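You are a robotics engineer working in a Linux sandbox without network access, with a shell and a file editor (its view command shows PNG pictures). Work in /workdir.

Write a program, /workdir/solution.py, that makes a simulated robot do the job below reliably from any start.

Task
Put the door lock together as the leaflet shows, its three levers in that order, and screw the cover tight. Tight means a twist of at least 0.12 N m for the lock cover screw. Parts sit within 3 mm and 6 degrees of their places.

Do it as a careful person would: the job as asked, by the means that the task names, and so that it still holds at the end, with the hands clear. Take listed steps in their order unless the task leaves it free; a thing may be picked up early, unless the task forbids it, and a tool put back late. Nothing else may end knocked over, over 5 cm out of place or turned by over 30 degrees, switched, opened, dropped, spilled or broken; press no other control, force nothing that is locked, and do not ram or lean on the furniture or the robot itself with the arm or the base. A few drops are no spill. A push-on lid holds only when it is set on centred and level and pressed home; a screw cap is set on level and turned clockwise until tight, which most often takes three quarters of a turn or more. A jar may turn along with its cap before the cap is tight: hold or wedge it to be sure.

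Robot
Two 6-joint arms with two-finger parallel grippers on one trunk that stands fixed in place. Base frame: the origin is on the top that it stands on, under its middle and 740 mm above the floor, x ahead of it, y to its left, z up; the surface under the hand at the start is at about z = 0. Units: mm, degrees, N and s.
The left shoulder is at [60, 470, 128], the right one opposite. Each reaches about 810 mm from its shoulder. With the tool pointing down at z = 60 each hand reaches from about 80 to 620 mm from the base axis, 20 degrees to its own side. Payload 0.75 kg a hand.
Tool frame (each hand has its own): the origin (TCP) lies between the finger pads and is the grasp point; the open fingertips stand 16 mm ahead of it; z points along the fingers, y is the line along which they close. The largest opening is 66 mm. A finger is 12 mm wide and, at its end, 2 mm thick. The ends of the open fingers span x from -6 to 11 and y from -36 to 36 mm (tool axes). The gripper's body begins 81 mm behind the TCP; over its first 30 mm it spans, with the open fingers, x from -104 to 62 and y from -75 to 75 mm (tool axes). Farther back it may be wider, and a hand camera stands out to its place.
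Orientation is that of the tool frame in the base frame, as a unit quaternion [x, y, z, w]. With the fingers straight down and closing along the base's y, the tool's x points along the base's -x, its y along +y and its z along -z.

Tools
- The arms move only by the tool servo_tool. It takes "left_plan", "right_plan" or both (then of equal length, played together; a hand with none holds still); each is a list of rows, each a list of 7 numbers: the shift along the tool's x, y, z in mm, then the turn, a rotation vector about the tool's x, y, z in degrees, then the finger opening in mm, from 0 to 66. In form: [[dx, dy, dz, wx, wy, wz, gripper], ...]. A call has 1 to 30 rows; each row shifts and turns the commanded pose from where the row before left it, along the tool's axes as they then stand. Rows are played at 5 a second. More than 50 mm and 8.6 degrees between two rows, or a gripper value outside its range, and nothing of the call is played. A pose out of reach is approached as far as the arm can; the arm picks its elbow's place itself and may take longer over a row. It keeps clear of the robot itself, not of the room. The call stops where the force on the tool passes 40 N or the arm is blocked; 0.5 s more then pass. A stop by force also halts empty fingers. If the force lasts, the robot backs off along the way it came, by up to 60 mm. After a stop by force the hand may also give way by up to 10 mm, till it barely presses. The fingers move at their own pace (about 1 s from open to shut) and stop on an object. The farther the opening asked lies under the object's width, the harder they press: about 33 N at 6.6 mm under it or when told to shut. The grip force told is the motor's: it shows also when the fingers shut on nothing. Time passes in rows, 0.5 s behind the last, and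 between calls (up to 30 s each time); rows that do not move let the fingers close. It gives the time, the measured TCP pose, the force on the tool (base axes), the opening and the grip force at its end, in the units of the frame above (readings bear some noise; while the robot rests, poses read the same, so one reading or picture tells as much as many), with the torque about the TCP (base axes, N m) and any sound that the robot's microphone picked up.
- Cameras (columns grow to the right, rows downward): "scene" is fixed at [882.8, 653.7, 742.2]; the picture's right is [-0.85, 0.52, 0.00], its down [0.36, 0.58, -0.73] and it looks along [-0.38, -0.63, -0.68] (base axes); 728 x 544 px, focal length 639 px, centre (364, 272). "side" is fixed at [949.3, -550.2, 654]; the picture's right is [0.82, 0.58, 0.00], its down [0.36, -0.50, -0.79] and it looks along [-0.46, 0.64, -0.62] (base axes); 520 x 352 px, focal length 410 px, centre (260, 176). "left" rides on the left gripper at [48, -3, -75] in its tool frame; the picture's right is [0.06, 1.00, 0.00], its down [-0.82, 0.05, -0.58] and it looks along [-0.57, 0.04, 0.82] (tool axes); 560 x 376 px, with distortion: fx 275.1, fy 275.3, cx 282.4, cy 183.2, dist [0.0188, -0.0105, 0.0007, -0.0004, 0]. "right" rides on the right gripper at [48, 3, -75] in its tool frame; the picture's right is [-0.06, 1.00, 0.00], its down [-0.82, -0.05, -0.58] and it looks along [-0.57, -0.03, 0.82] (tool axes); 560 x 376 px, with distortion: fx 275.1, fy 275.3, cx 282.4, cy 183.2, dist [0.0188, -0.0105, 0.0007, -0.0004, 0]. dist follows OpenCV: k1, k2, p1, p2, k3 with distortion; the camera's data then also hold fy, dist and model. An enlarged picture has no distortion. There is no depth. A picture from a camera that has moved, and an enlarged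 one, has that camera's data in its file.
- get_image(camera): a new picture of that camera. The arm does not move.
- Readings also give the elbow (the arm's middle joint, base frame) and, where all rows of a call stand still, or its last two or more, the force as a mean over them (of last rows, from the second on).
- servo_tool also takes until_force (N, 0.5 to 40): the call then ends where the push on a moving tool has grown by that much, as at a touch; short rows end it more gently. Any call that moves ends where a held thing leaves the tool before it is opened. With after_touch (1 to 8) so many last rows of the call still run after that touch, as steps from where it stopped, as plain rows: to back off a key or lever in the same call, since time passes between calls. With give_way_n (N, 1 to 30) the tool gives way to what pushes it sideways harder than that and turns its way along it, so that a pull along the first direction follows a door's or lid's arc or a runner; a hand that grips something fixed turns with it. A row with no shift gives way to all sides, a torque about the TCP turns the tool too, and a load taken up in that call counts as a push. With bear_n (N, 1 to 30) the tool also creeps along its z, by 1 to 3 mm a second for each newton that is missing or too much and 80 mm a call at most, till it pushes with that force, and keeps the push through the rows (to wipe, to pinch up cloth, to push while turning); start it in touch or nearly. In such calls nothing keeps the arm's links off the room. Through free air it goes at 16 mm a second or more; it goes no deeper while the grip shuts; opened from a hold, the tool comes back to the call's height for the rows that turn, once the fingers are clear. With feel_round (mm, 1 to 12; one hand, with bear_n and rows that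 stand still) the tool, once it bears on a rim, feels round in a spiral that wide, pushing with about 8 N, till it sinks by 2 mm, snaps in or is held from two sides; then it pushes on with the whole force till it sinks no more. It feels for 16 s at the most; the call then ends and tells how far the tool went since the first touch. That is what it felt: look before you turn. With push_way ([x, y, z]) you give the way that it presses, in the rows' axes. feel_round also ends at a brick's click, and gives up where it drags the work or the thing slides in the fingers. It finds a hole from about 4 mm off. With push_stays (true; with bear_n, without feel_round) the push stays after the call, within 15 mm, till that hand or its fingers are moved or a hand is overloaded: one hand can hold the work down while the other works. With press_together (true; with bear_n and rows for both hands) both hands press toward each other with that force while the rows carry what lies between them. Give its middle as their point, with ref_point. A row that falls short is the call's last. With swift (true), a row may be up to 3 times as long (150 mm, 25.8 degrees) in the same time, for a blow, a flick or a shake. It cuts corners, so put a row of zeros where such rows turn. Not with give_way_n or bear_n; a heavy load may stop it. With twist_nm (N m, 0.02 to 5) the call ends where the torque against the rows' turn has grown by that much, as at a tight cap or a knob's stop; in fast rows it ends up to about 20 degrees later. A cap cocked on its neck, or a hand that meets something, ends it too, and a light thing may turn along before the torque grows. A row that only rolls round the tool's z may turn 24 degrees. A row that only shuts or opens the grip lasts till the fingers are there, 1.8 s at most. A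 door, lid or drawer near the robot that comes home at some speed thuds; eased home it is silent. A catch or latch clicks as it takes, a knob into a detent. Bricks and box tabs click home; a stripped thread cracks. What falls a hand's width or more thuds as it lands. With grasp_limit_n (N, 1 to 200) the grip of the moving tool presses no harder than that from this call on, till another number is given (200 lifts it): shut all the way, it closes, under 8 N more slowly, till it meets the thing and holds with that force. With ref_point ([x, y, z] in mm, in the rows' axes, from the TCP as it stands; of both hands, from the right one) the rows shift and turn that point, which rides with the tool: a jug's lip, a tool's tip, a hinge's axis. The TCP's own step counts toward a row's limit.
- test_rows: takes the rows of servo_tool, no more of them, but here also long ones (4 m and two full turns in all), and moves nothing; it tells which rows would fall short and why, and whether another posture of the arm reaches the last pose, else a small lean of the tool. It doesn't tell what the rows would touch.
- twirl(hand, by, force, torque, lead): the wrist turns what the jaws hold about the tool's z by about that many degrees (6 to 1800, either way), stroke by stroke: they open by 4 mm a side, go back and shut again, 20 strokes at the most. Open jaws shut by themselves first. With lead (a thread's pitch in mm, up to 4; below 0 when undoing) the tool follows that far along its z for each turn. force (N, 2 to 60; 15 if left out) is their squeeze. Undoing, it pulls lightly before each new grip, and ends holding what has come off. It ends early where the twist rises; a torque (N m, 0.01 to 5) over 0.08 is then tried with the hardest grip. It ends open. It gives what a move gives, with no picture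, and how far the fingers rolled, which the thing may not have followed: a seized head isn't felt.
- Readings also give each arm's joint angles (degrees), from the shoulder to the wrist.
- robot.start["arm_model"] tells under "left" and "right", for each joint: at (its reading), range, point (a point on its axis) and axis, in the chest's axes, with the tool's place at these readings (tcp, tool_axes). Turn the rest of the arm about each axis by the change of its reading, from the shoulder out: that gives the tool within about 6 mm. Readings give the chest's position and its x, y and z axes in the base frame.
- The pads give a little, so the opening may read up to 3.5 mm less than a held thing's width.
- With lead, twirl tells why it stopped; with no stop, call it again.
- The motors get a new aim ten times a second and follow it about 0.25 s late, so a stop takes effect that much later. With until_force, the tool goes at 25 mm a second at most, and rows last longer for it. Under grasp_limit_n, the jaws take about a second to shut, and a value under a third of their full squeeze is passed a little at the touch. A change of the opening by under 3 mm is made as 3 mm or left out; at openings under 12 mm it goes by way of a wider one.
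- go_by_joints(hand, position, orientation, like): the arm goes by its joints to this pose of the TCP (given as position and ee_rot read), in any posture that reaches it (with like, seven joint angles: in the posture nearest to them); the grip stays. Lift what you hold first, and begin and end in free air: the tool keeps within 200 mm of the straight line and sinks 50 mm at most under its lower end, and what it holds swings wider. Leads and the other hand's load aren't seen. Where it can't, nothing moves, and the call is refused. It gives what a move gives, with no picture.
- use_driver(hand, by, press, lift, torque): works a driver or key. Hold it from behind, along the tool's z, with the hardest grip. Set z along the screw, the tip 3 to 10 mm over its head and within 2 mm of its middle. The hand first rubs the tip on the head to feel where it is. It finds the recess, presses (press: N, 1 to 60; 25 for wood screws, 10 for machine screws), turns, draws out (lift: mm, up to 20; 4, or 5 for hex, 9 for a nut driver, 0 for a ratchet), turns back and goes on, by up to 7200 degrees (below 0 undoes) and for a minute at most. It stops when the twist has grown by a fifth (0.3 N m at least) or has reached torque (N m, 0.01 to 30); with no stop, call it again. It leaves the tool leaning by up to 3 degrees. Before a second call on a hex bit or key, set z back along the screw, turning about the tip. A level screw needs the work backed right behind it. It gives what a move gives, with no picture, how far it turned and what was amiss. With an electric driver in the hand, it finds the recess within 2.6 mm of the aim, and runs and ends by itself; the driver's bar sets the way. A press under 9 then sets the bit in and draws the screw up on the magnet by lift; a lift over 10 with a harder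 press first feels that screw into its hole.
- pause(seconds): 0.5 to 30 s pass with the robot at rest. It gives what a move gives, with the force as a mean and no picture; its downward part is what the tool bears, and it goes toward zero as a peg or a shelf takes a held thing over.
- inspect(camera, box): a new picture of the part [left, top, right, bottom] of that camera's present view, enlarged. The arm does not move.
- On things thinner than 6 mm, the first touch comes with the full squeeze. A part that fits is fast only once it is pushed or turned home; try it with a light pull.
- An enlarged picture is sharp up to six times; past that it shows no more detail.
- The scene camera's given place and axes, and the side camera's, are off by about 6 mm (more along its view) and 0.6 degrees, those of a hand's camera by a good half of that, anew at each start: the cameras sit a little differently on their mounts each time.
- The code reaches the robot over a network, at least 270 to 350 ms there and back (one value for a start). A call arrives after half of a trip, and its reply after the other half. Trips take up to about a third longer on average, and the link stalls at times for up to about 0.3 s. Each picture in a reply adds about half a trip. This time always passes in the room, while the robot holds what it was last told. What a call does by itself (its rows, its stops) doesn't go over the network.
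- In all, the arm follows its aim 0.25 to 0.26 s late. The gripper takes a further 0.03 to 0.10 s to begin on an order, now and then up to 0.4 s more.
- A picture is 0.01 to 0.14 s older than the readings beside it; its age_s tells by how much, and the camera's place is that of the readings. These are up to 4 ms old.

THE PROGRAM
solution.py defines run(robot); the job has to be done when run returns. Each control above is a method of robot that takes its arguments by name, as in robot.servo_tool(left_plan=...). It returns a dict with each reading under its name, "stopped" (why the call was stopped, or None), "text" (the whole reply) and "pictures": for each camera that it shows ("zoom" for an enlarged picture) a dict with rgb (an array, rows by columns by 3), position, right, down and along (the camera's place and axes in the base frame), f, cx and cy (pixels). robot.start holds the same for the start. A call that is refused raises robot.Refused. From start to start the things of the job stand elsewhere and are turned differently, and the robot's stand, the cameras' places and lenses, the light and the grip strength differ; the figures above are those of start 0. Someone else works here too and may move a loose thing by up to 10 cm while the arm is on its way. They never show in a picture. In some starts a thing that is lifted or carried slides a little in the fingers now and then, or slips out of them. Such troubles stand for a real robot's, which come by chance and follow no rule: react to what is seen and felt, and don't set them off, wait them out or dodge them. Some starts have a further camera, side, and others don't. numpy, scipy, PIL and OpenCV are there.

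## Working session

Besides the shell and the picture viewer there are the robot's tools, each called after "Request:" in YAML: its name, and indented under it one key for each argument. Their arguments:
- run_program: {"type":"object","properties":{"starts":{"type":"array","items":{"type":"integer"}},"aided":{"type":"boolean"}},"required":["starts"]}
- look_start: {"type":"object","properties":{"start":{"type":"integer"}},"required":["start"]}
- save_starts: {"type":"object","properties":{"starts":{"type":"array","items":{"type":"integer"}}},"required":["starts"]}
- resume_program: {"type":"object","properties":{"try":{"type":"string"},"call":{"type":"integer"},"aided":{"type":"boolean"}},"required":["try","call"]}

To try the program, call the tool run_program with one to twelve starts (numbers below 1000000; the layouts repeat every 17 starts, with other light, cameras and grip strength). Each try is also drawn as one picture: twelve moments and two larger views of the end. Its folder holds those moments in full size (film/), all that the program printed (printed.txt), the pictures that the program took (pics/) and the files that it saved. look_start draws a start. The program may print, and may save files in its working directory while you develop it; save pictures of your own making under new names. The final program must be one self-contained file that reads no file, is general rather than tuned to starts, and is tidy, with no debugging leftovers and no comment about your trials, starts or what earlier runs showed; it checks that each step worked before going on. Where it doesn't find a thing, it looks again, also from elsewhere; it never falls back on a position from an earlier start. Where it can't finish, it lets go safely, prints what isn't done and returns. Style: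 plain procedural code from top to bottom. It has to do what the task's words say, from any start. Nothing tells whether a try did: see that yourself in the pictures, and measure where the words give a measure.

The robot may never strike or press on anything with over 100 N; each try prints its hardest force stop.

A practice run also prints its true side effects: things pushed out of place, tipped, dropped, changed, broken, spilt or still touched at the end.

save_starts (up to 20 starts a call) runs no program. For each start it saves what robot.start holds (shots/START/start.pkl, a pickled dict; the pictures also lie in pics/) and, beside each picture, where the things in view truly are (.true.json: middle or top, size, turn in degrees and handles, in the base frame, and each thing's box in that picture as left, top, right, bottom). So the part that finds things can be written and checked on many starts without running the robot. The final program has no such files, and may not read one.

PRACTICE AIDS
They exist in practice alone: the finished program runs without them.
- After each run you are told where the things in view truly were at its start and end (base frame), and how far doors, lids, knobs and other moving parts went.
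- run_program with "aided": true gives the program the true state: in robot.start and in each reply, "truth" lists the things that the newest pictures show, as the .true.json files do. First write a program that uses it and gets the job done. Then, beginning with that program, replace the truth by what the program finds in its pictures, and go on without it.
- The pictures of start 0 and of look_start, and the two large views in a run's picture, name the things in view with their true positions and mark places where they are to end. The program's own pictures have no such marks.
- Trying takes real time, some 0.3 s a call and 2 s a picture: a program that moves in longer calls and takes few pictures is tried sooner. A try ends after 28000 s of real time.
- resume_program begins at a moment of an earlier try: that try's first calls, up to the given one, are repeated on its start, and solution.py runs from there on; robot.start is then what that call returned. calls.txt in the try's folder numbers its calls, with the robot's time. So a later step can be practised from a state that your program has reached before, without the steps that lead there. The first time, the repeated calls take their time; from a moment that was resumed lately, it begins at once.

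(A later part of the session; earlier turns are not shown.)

```bash
cd /workdir; cat src/45_search.py src/50_belief.py src/60_arm.py src/70_look.py
```

```text
# ---------------------------------------------------------------- searching a level plane


def ramp(values, low, high):
    return np.clip((values - low) / (high - low), 0, 1)


def suits(colour, flat):
    """How well each cell of a flattened picture goes with a colour, from 0 to 1."""
    if colour.startswith("not "):
        return 1 - suits(colour[4:], flat)
    light, red, yellow = np.moveaxis(flat["tone"], -1, 0)
    copper = ramp(red - 0.3 * yellow, 0.1, 0.2)
    if colour == "steel":
        wide, narrow = (cv2.getStructuringElement(cv2.MORPH_ELLIPSE, (2 * round(mm / flat["grain"]) + 1,) * 2) for mm in (1.8, 0.9))
        glitter = cv2.morphologyEx(np.ascontiguousarray(light), cv2.MORPH_TOPHAT, wide) * ramp(-yellow, -0.3, -0.2)
        return cv2.morphologyEx(ramp(glitter, 0.03, 0.15), cv2.MORPH_CLOSE, narrow)
    return {"brass": ramp(yellow, 0.3, 0.46) * (1 - copper), "copper": copper, "blue": ramp(-yellow, 0.12, 0.26),
            "wood": ramp(yellow, 0.07, 0.15) * ramp(-yellow, -0.48, -0.36), "grey": ramp(-np.abs(yellow), -0.15, -0.07)}[colour]


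def cover_up(mask, view, model, T):
    for body in model["bodies"]:
        cv2.fillConvexPoly(mask, cv2.convexHull(project(view, apply(T, body)).clip(-9000, 9000).round().astype(np.int32)), 0)


def open_sight(view, others=()):
    """1 where the picture is covered neither by the hands nor by these placed models."""
    mask = np.ones(view["rgb"].shape[:2], np.float32)
    for model, T in [(model, view["pose"] @ pose) for model, pose in view["blinds"]] + list(others):
        cover_up(mask, view, model, T)
    return cv2.erode(mask, np.ones((5, 5)))


def flatten(view, middle, reach, grain, others=()):
    """The picture laid onto the level plane through middle."""
    n = int(reach / grain)
    steps = np.arange(-n, n + 1) * grain
    x, y = np.meshgrid(middle[0] + steps, middle[1] + steps)
    pixels = project(view, np.stack([x, y, np.full_like(x, middle[2])], -1))
    blur = 0.4 * grain * scale_at(view, middle)
    tone = sample(cv2.GaussianBlur(view["tone"], (0, 0), max(blur, 0.3)), pixels)
    valid = inside(view, pixels) & (sample(open_sight(view, others), pixels) > 0.99)
    valid = cv2.erode(valid.astype(np.uint8), np.ones((3, 3))) > 0
    return dict(view=view, middle=np.asarray(middle, float), n=n, grain=grain, tone=tone, valid=valid)


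def edge_maps(flat):
    """How clear an edge each cell holds, in eight directions."""
    gx, gy = (cv2.Sobel(flat["tone"], cv2.CV_32F, k, 1 - k, scale=0.25) for k in (1, 0))
    xx, xy, yy = ((a * b).sum(2) for a, b in ((gx, gx), (gx, gy), (gy, gy)))
    power, way = np.hypot(xx - yy, 2 * xy), np.arctan2(2 * xy, xx - yy)
    clear = power / (power + 0.13 ** 2) * flat["valid"]
    maps = np.array([cv2.GaussianBlur(cv2.dilate(clear * np.cos(way - k * np.pi / 4).clip(0) ** 2, np.ones((2, 2))),
                                      (0, 0), 0.7) for k in range(8)], np.float32)
    maps -= 0.6 * np.array([cv2.blur(m, (9, 9)) for m in maps])
    maps[:, ~flat["valid"]] = 0.08
    return maps


def cells_of(flat, points):
    eye = flat["view"]["pose"][:3, 3]
    cast = eye + (points - eye) * ((flat["middle"][2] - eye[2]) / (points[:, 2:] - eye[2]))
    return (cast[:, :2] - flat["middle"][:2]) / flat["grain"] + flat["n"]


def sweep(flat, name, poses, reach, keep=4, edges=True):
    """Slide a thing over the plane in each of the poses, scoring edges and colours; the best (score, pose) pairs."""
    model, r = MODELS[name], int(reach / flat["grain"])
    maps = list(edge_maps(flat)) if edges else []
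    maps += [np.where(flat["valid"], suits(colour, flat), 0.3 * edges) for colour, _ in PAINT[name]]
    maps = np.pad(np.array(maps, np.float32), ((0, 0), (r, r), (r, r)), constant_values=0.08)
    eye, found = flat["view"]["pose"][:3, 3], []
    for T in poses:
        groups = [(np.full(len(points), 8 * edges + k), cells_of(flat, apply(T, points)), 0.5 / len(PAINT[name]))
                  for k, (_, points) in enumerate(PAINT[name])]
        if edges:
            local_eye = apply(inv(T), eye)
            seen = facing(model, local_eye)
            total = np.cumsum(model["weight"][seen])
            seen = seen[np.unique(np.searchsorted(total, (np.arange(220) + 0.5) / 220 * total[-1]))]
            seen = seen[~hidden(model, model["points"][seen], local_eye)]
            cells = cells_of(flat, apply(T, model["points"][seen]))
            run = cells_of(flat, apply(T, model["points"][seen] + 0.1 * model["along"][seen])) - cells
            groups.append((np.round(np.arctan2(run[:, 0], -run[:, 1]) / (np.pi / 8)).astype(int) % 8, cells + 0.5, 1))
        score = np.zeros((2 * r + 1, 2 * r + 1), np.float32)
        for layers, cells, share in groups:
            part = np.zeros_like(score)
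            for k, (i, j) in zip(layers.tolist(), cells.round().astype(int).clip(0, 2 * flat["n"]).tolist()):
                part += maps[k, j:j + 2 * r + 1, i:i + 2 * r + 1]
            score += part * (share / max(len(layers), 1))
        for _ in range(keep if not edges else 2):
            _, best, _, (i, j) = cv2.minMaxLoc(score)
            found.append((best, shift((i - r) * flat["grain"], (j - r) * flat["grain"], 0) @ T))
            cv2.circle(score, (i, j), 6, -9, -1)
    return distinct(found, keep, 5 * flat["grain"], 14 if edges else 360)


def distinct(found, keep, mm, degrees):
    out = []
    for item in sorted(found, key=lambda item: -item[0]):
        if not any(norm(item[1][:3, 3] - other[1][:3, 3]) < mm and near(item[1], other[1], mm, degrees) for other in out):
            out.append(item)
            if len(out) == keep:
                break
    return out


def painted(name, T, view):
    """How well the picture's colours go with a thing at T, from 0 to 1."""
    if name in SCREWS:
        return 1.0
    flat, shares = flatten(view, apply(T, MIDDLES[name]), 1.3 * SIZES[name] + 15, max(SIZES[name] / 60, 0.45)), []
    for colour, points in PAINT[name]:
        points = apply(T, points)[inside(view, project(view, apply(T, points)))]
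        if len(points):
            shares.append(sample(suits(colour, flat), cells_of(flat, points)).mean())
    return float(np.mean(shares)) if shares else 0.0


def gleam(name, T, view):
    """How well a screw's outline at T holds the glitter around it, from 0 to 1."""
    flat = flatten(view, apply(T, MIDDLES[name]), 20, 0.3)
    mask = np.zeros(flat["valid"].shape, np.uint8)
    for body in MODELS[name]["bodies"]:
        cv2.fillConvexPoly(mask, cv2.convexHull(cells_of(flat, apply(T, body)).round().astype(np.int32)), 1)
    away, glitter = 0.3 * cv2.distanceTransform(1 - mask, cv2.DIST_L2, 3), suits("steel", flat) * flat["valid"]
    area = max((mask * flat["valid"]).sum(), 0.6 * mask.sum(), 1)
    return float(np.clip((glitter[away == 0].sum() - glitter[(away > 0.7) & (away < 6)].sum()) / area, 0, 1))
# ---------------------------------------------------------------- the arms' geometry

HANDS = ("left", "right")
TIP = shift(3.5, 0, 16)
LIMITS = np.array([[-170, -100, 5, -170, -100, -172], [170, 66, 174, 170, 122, 172]])
UPPER, FORE, WRIST = (60, 0, 300), 300, 199.7

now = {}          # the robot, its last reading and the covariance of all that is believed
state = {}        # believed poses of things and cameras, and the arms' joint errors
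slots = {}        # where each entry of state sits in the covariance
carrier = {}      # the hand or thing that a thing rides on; its pose is then in that frame
shoulder, joints, opening = {}, {}, {}
command, bias, doubt = {}, {}, {}    # per joint: its present aim, the middle of its dead band and that middle's variance


class Trouble(Exception):
    """A step did not go as it should."""


def links(hand, q):
    """Frames of the elbow, the wrist and the point between the fingertips."""
    elbow = shoulder[hand] @ rz(q[0]) @ ry(q[1]) @ shift(*UPPER) @ ry(q[2])
    wrist = elbow @ shift(0, 0, FORE) @ rz(q[3]) @ ry(q[4])
    return elbow, wrist, wrist @ shift(0, 0, WRIST) @ rz(q[5]) @ TIP


def solve(hand, T):
    """The joint angles, elbow up, that put the fingertips at T, or at each pose of a stack; nan beyond reach."""
    T = inv(shoulder[hand]) @ T @ inv(TIP)
    x, y, z = np.moveaxis(T[..., :3, 3] - WRIST * T[..., :3, 2], -1, 0)
    upper, span, crook = norm(UPPER), np.sqrt(x * x + y * y + z * z), np.arctan2(UPPER[0], UPPER[2])
    span = np.where((span > 60) & (span < upper + FORE), span, np.nan)
    pitch = np.arctan2(np.hypot(x, y), z) - np.arccos((upper ** 2 + span ** 2 - FORE ** 2) / (2 * upper * span))
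    bend, yaw = np.arccos((span ** 2 - upper ** 2 - FORE ** 2) / (2 * upper * FORE)), np.arctan2(y, x)
    c, s, u, v = np.cos(pitch + bend), np.sin(pitch + bend), np.cos(yaw), np.sin(yaw)
    M = np.moveaxis(np.array([[c * u, c * v, -s], [-v, u, 0 * u], [s * u, s * v, c]]), (0, 1), (-2, -1)) @ T[..., :3, :3]
    return np.degrees(np.stack([yaw, pitch - crook, bend + crook, np.arctan2(M[..., 1, 2], M[..., 0, 2]),
                                np.arccos(M[..., 2, 2].clip(-1, 1)), np.arctan2(M[..., 2, 1], -M[..., 2, 0])], -1))


def wrist_of(T):
    return (T @ inv(TIP) @ shift(0, 0, -WRIST))[..., :3, 3]


def sag(q):
    """How far each joint's command lies from where gravity lets it rest."""
    upper, fore = np.sin(np.radians(q[1] + 11)), np.sin(np.radians(q[1] + q[2]))
    tool = np.sin(np.radians(q[1] + q[2] + q[4] * np.cos(np.radians(q[3]))))
    return np.array([0, -1.45 * upper - 0.45 * fore - 0.4 * tool, -0.55 * fore - 0.4 * tool, 0, -0.4 * tool, 0])


def joint_errors(hand, q, s=state):
    steady, flex, passing = s[hand].reshape(3, 6)
    return steady + flex * sag(q) + passing


def tip(hand, s=state):
    return links(hand, joints[hand] + joint_errors(hand, joints[hand], s))[2]


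def readings_for(hand, T):
    """What the joints have to read for the fingertips to be truly at T, or nearly so at the end of their reach."""
    inward = unit(shoulder[hand][:3, 3] - apply(T, (0, 0, -WRIST)))
    for mm in range(0, 30, 3):
        q = solve(hand, shift(*inward * mm) @ T)
        if q[2] > 20:
            return q - joint_errors(hand, q - joint_errors(hand, q))
    raise Trouble("the %s hand cannot reach that far" % hand)


def place(name, s=state):
    """The pose of a hand, camera or thing in the base frame."""
    if name is None:
        return np.eye(4)
    return tip(name, s) if name in HANDS else place(carrier.get(name), s) @ s[name]


def chain(name):
    return [] if name is None else [name] + chain(carrier.get(name))


def believe(name, value, spread, on=None):
    """Start afresh on one entry; spread is a list of standard deviations or a covariance."""
    spread = np.asarray(spread, float)
    if name not in slots:
        slots[name] = len(now["cov"]) + np.arange(len(spread))
        now["cov"] = np.pad(now["cov"], (0, len(spread)))
    now["cov"][slots[name]] = now["cov"][:, slots[name]] = 0
    state[name], carrier[name] = value, on
    loosen(name, spread)


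def loosen(name, spread):
    spread = np.asarray(spread, float)
    now["cov"][np.ix_(slots[name], slots[name])] += spread if spread.ndim == 2 else np.diag(spread ** 2)


def forget(name):
    state.pop(name, None)
    carrier.pop(name, None)
    now["home"].discard(name)


def stepped(value, step):
    return nudged(value, step) if value.ndim == 2 else value + step


def slopes(function, names, s=state):
    """How the pose function(s) moves with every believed number."""
    H, base = np.zeros((6, len(now["cov"]))), function(s)
    for name in set(names):
        for column, step in zip(slots[name], 0.01 * np.eye(len(slots[name]))):
            H[:, column] = gap(base, function({**s, name: stepped(s[name], step)})) * 100
    return H


def spread_of(name, within=None):
    """The covariance of a pose relative to another frame, in the base axes."""
    outer = place(within)
    H = slopes(lambda s: outer @ inv(place(within, s)) @ place(name, s), chain(name) + chain(within))
    return H @ now["cov"] @ H.T


def hand_over(name, to):
    """Let a thing ride on another frame from now on."""
    def relative(s):
        return inv(place(to, s)) @ place(name, s)
    H = slopes(relative, chain(name) + chain(to))
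    rows = H @ now["cov"]
    now["cov"][slots[name]], now["cov"][:, slots[name]] = rows, rows.T
    now["cov"][np.ix_(slots[name], slots[name])] = rows @ H.T
    state[name], carrier[name] = relative(state), to


def learn(function, names, measured, info):
    """Take in that the pose function(state) was measured, with this information matrix."""
    cov, start = now["cov"], dict(state)
    change = np.zeros(len(cov))
    for _ in range(3):
        H = slopes(function, names)
        gain = cov @ H.T @ np.linalg.solve(np.eye(6) + info @ H @ cov @ H.T, info)
        last, change = change, gain @ (gap(function(state), measured) + H @ change)
        state.update({name: stepped(value, change[slots[name]]) for name, value in start.items()})
        if np.abs(change - last).max() < 1:
            break
    cov = cov - gain @ H @ cov
    now["cov"] = (cov + cov.T) / 2
# ---------------------------------------------------------------- moving the arms

FRICTION = np.array([0.17, 0.75, 0.5, 0.16, 0.22, 0.32])
SCATTER = np.array([0.07, 0.15, 0.25, 0.17, 0.17, 0.25])
PASSING = np.array([0.1, 0.12, 0.12, 0.2, 0.2, 0.2])
MOUNTS = {"left": (47.9, -2.78, -75.1, -28.03, -26.46, 83.61), "right": (47.95, 2.76, -75.2, -26.84, -28.51, 90.22)}


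def read_tip(reading, hand):
    return frame(Rotation.from_quat(reading[hand + "_ee_rot"]).as_matrix(), reading[hand + "_position"]) @ TIP


def take_reading(reading):
    now["reading"] = reading
    for hand in HANDS:
        q = solve(hand, read_tip(reading, hand))
        if np.isnan(q).any():
            q = np.delete(reading[hand + "_joint angles"], 2) * ((-1, 1, 1, -1, 1, -1) if hand == "left" else 1)
        kept = np.exp(-max(norm(q - joints.get(hand, q)) - 0.2, 0) / 60)
        passing = slots[hand][12:]
        now["cov"][passing] *= kept
        now["cov"][:, passing] *= kept
        now["cov"][passing, passing] += (1 - kept ** 2) * PASSING ** 2
        state[hand] = state[hand] * np.repeat([1, 1, kept], 6)
        joints[hand] = q
    return reading


def wake(robot):
    for table in (now, state, slots, carrier, joints):
        table.clear()
    now.update(robot=robot, cov=np.zeros((0, 0)), cast={}, lenses={}, witnesses=set(),
               missed={}, mistaken={}, fumbles={}, hemmed=set(), home=set(), tight=set())
    chest = frame(Rotation.from_matrix(np.transpose(robot.start["chest axes"])).as_matrix(), robot.start["chest position"])
    for hand, side in zip(HANDS, (1, -1)):
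        shoulder[hand] = shift(*chest[:3, 3].round()) @ rz(round(heading(chest[:3, 0]))) @ shift(60, 470 * side, 0)
        opening[hand], bias[hand] = 66, np.zeros(6)
        believe(hand, np.zeros(18), np.r_[1, 1, 1, 3, 3, 3, np.full(6, 0.6), PASSING])
    take_reading(robot.start)
    for hand in HANDS:
        lose_track(hand)
    for camera, picture in robot.start["pictures"].items():
        view = view_of(picture)
        pose, tone = view["pose"], view["tone"].reshape(-1, 3)
        now["lenses"][camera] = {key: view[key] for key in ("f", "centre", "size")}
        now["cast"][camera] = np.median(tone[(np.abs(tone[:, 2] - 0.03) < 0.13) & (tone[:, 0] > 4.6)], axis=0) * (0, 1, 1)
        if camera in HANDS:
            mount = inv(TIP) @ nudged(np.eye(4), np.array(MOUNTS[camera]))
            believe(camera + " camera", mount, (4, 3, 5, 0.35, 0.35, 0.35), on=camera)
        else:
            sight = np.r_[12 * pose[:3, 2], 0, 0, 0]
            believe(camera + " camera", pose, np.outer(sight, sight) + inv(stiffness(6, 0.6)))


def row(A, B, width):
    step = inv(A @ inv(TIP)) @ B @ inv(TIP)
    return np.r_[step[:3, 3], turn_of(step), width].round(6).tolist()


def between(A, B, mm, degrees):
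    """Poses in even steps from A, which is left out, to B."""
    step = gap(A, B)
    n = int(max(1, np.ceil(norm(step[:3]) / mm), np.ceil(norm(step[3:]) / degrees)))
    return [nudged(A, step * k / n) for k in range(1, n + 1)]


def lose_track(hand):
    """After a call that chose its own way, the joints are taken to rest in the middle of their dead bands."""
    command[hand], doubt[hand] = joints[hand] + sag(joints[hand]) + bias[hand], np.ones(6)


def send(hand, aims, rest=1, degrees=8.3):
    """Play the rows that take the joints' aims through these values."""
    poses = [links(hand, command[hand])[2]]
    for aim in aims:
        poses += between(poses[-1], links(hand, aim)[2], 44, degrees)
    rows = [row(A, B, opening[hand]) for A, B in zip(poses, poses[1:] + poses[-1:] * rest)]
    for first in range(0, len(rows), 30):
        reading = take_reading(now["robot"].servo_tool(**{hand + "_plan": rows[first:first + 30]}))
        if reading["stopped"]:
            lose_track(hand)
            raise Trouble("the %s arm was stopped: %s" % (hand, reading["stopped"]))
    command[hand] = aims[-1] if len(aims) else command[hand]
    return reading


def lead_of(hand):
    """How far each joint's aim lies ahead of the joint, gravity apart."""
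    return command[hand] - joints[hand] - sag(joints[hand]) - bias[hand]


def play(hand, path, width=None, rest=1, free=True):
    """Lead the joint readings along the path, making up for sag and for the friction of joints that turn round."""
    opening[hand] = opening[hand] if width is None else width
    start = anchor = joints[hand]
    lead, aims = lead_of(hand).clip(-FRICTION, FRICTION), []
    for q in path:
        going = np.abs(q - anchor) > 0.03
        lead = np.where(going, np.sign(q - anchor) * FRICTION, lead)
        anchor = np.where(going, q, anchor)
        aims.append(q + sag(q) + bias[hand] + lead)
    reading = send(hand, aims, rest)
    if free and aims:
        doubt[hand] = doubt[hand] + (0.3 * SCATTER) ** 2 + (0.01 * norm(anchor - start)) ** 2
        gain = np.where(anchor != start, doubt[hand] / (doubt[hand] + SCATTER ** 2), 0)
        bias[hand], doubt[hand] = bias[hand] + gain * (lead_of(hand) - lead), doubt[hand] * (1 - gain)
    return reading


def glide(hand, T, mm=25, **options):
    """Go straight to T, this many mm a row."""
    return play(hand, [readings_for(hand, pose) for pose in between(tip(hand), T, mm, max(mm / 4, 3))], **options)


def joint_path(hand, start, end):
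    for n in itertools.count(max(1, int(np.abs(end - start).max() / 8))):
        path = np.linspace(start, end, n + 1)
        poses = [links(hand, q)[2] for q in path]
        if all(near(A, B, 34, 7.6) for A, B in zip(poses, poses[1:])):
            return list(path[1:])


def settle(hand, T, across, height, degrees=1.0, tries=8, free=True):
    """The joints stick and slip: go for T again until the fingertips are there within these bounds, or bear on something."""
    unloaded = bias[hand]
    for left in range(tries, -1, -1):
        off = gap(tip(hand), T)
        ease = 1 if left > tries / 2 else 1.5
        if norm(off[:2]) < across * ease and abs(off[2]) < height * ease and norm(off[3:]) < degrees * ease:
            return True
        if left < tries and off[2] < -1.5 and now["reading"][hand + "_contact_force"][2] > 13:
            bias[hand] = unloaded
            break
        if left:
            glide(hand, T, 10, free=free)
    return False


def relax(hand):
    """Stop pressing: aim each joint at where it is."""
    send(hand, [joints[hand] + sag(joints[hand]) + bias[hand]])


def set_fingers(hand, width, rest=2):
    return play(hand, [], width, rest)[hand + "_gripper_width"]
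# ---------------------------------------------------------------- looking


def width_of(hand):
    return round(max(now["reading"][hand + "_gripper_width"], 0) * 2) / 2


def lens(camera):
    """The camera's whole view, as believed, without a picture."""
    return dict(now["lenses"][camera], pose=place(camera + " camera"))


def zoom(camera, points, margin=0.0):
    """An enlarged picture that holds these points and margin mm around them."""
    full, points = lens(camera), np.reshape(points, (-1, 3))
    pixels = project(full, points).clip(0, full["size"])
    border = margin * scale_at(full, points.mean(0))
    half = np.clip(((np.ptp(pixels, axis=0) + 2 * border) / full["size"]).max(), 1 / 6, 1) * full["size"] / 2
    middle = np.clip((pixels.min(0) + pixels.max(0)) / 2, half, full["size"] - half)
    corners = [int(v) for v in np.r_[middle - half, middle + half].round()]
    view = view_of(now["robot"].inspect(camera=camera, box=corners)["pictures"]["zoom"])
    view["camera"] = camera
    view["tone"] -= now["cast"][camera]
    return refresh(view)


def refresh(view):
    """Bring the view's pose, and the hands that may cover it, up to what is now believed."""
    view["pose"] = place(view["camera"] + " camera")
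    view["blinds"] = [(silhouette(width_of(hand), hand == view["camera"]), inv(view["pose"]) @ tip(hand)) for hand in HANDS]
    return view


def corners_of(name, T=None):
    return apply(place(name) if T is None else T, MODELS[name]["corners"])


def radius_of(name):
    return norm(MODELS[name]["corners"], axis=1).max()


def things():
    return [name for name in MODELS if name in state]


def closed():
    return "cover" in now["home"]


def whole(name):
    """What has moved when this thing is not where it was."""
    return "case" if name == "cover" and closed() else name


def over(name, point):
    """Whether a point is over the plate of a board, the case or the cover."""
    return name in state and bool((np.abs(apply(inv(place(name)), point)[:2]) < MODELS[name]["boxes"][0][1][:2]).all())


def lift_of(name):
    """How far a thing's lowest corner is above the bench, a board or the closed case."""
    point, plates = apply(place(name), MIDDLES[name]), FURNITURE[:3] + ["cover"] * closed()
    tops = [place(plate)[2, 3] + MODELS[plate]["boxes"][0][1][2] for plate in plates if over(plate, point)]
    return corners_of(name)[:, 2].min() - max(tops, default=0)


def neighbours(name, T=None):
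    """The other things close enough to hide some of this one, were it at T with all that rides on it."""
    T = place(name) if T is None else T
    poses = {other: T @ state[other] if carrier[other] == name else place(other)
             for other in things() if other not in (name, "leaflet") and not (closed() and other in PARTS[:7])}
    return [(dict(MODELS[other], margin=0.5) if carrier[other] in HANDS else MODELS[other], pose)
            for other, pose in poses.items() if norm(pose[:2, 3] - T[:2, 3]) < radius_of(name) + radius_of(other) + 30]


def lay_flat(name):
    """A lever's tilt is hard to see, but one that is borne under its middle lies flat."""
    T = place(name)
    column = apply(T, MIDDLES[name]) * (1, 1, 0) + np.outer(np.arange(0, 48, 0.5), UP)
    filled = [depth_in(MODELS[board]["solids"], apply(inv(place(board)), column)) > -0.25 for board in FURNITURE[1:3] if board in state]
    middle = column[np.flatnonzero(np.any(filled, axis=0)).max(initial=0)] + MIDDLES[name]
    flat = shift(*middle) @ swing(T[:3, 2], UP * np.sign(T[2, 2])) @ frame(T[:3, :3]) @ shift(*-MIDDLES[name])
    if near(T, flat, 7, 16) and height_of(name, shift(0, 0, 1) @ flat) > -2:
        learn(lambda s: s[name], [name], flat, np.diag([0, 0, 1, 0.5, 0.5, 0]))


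def accept(name, view, T, info):
    """Enter the pose at which a view shows a thing; one that is far from the belief has been moved."""
    camera, eye = view["camera"] + " camera", view["pose"]
    depth = np.r_[T[:3, 3] - eye[:3, 3], 0, 0, 0] * (0.004 + 0.25 / SIZES[name])
    flaws = (np.outer(depth, depth) + inv(stiffness(0.06, max(0.15, 10 / SIZES[name])))) * (400 if name == "leaflet" else 1)
    info, step = np.linalg.solve(np.eye(6) + info @ flaws, info), gap(place(name), T)
    surprise = step @ np.linalg.solve(np.eye(6) + info @ spread_of(name, camera), info @ step)
    if surprise > 30:
        loosen(whole(name), adrift(whole(name), norm(step[:3]) + 0.3, norm(step[3:]) + 0.3))
    learn(lambda s: eye @ inv(place(camera, s)) @ place(name, s), chain(name) + chain(camera), T, info)
    # A small thing's distance is hard to see, but a loose one rests on what is under it.
    if SIZES[name] < 20 and view["camera"] in HANDS and carrier[name] is None and abs(lift_of(name)) < 3:
        learn(lambda s: s[name], [name], shift(0, 0, -lift_of(name)) @ state[name], np.diag([0, 0, 3, 0, 0, 0]))
    if name in LEVERS and view["camera"] in HANDS and carrier[name] is None and not over("case", T[:3, 3]):
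        lay_flat(name)
    refresh(view)
    return surprise


def match(name, view, T, cov, others, guesses):
    """The best fit of a thing whose pose is known to this covariance: support, edge length, pose and information."""
    model, radius = MODELS[name], radius_of(name)
    prior = inv(4 * cov + inv(stiffness(0.5, 0.5)))
    sight = unit(T[:3, 3] - view["pose"][:3, 3])
    across, turning = np.trace(cov[:3, :3]) - sight @ cov[:3, :3] @ sight, np.sqrt(np.trace(cov[3:, 3:]))
    doubt = 2.5 * np.hypot(np.sqrt(max(across, 0)), np.radians(turning) * radius / 2)
    grain = float(np.clip(radius / 50, 0.35, 1.5))
    starts = [(T, float(np.clip(doubt / 2, grain / 2, 2 * grain)))]
    starts += [(pose, grain) for pose in guesses]
    if doubt > 3 * grain:
        starts.append((T, grain / 2))
        middle, stride = apply(T, model["points"].mean(0)), np.degrees(2.5 * grain / radius)
        count = int(min(2.5 * np.sqrt(cov[5, 5]), 24) / stride + 0.5)
        reach = min(doubt, 45)
        poses = [nudged(T, np.r_[0, 0, 0, 0, 0, k * stride]) for k in range(-count, count + 1)]
        flat = flatten(view, middle, 1.3 * radius + reach, grain)
        starts += [(pose, 2 * grain) for _, pose in sweep(flat, name, poses, reach, keep=3)]
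    fits = [fit_thing(name, pose, view, prior, spread, others, T) for pose, spread in starts]
    return max(fits, key=lambda item: item[0] + 0.02 * (item is fits[0]))


def observe(name, view, least=0.5, astray=np.zeros(6)):
    """Bring a thing's pose up to date from a view, allowing for it to be astray. Tells whether the view shows it."""
    name = "cover" if name == "case" and closed() and view["camera"] in HANDS else name
    cov = spread_of(name, view["camera"] + " camera") + np.diag(np.square(astray))
    in_seat = name in PLAY and carrier[name] == "case" and view["camera"] in HANDS and seat_error(name)[0] < 9
    guesses = [place("case") @ nearest_seat(name) @ way for way in PLAY[name]] if in_seat else []
    share, length, T, info = match(name, view, place(name), cov, neighbours(name), guesses)
    if share < least or length < max(min(120, 4 * SIZES[name]), min(20, 1.5 * SIZES[name]) * scale_at(view, T[:3, 3])):
        return False
    accept(name, view, T, info)
    return True


def look_at(camera, name, least=0.5, astray=np.zeros(6)):
    """Observe a thing in a new picture; gives the view if it shows the thing."""
    margin = 4 + 2.5 * np.sqrt(np.trace(spread_of(name, camera + " camera")[:3, :3]) + astray[0] ** 2)
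    view = zoom(camera, corners_of(name), min(margin, 50))
    return view if observe(name, view, least, astray) else None


def adrift(name, mm, degrees):
    """How far a thing may be astray; furniture stays level."""
    return np.repeat([mm, degrees], 3) * ((1, 1, 0, 0, 0, 1) if name in FURNITURE else 1)


def calibrate_fingers(hand):
    """Find where the hand's camera sits relative to its fingertips."""
    camera = hand + " camera"
    for width in (66, 30):
        set_fingers(hand, width, 5)
        model = fingers(width_of(hand))
        view = zoom(hand, apply(tip(hand), [(0, y, -8) for y in (-width / 2, width / 2)]), 19)
        view.update(pose=state[camera], blinds=[])
        grid = itertools.product(range(-10, 11, 4), range(-10, 11, 4), range(-12, 13, 6)) if width == 66 else [(0, 0, 0)]
        fits = [fit(model, shift(*start), view, stiffness(6, 0.5), 2 if width == 66 else 0.7, anchor=np.eye(4))
                for start in grid]
        T, info = max(fits, key=lambda item: support(model, item[0], view, slack=2)[0])
        if support(model, T, view)[0] > 0.4:
            learn(lambda s: view["pose"] @ inv(s[camera]), [camera], T, info)
    set_fingers(hand, 66)
```

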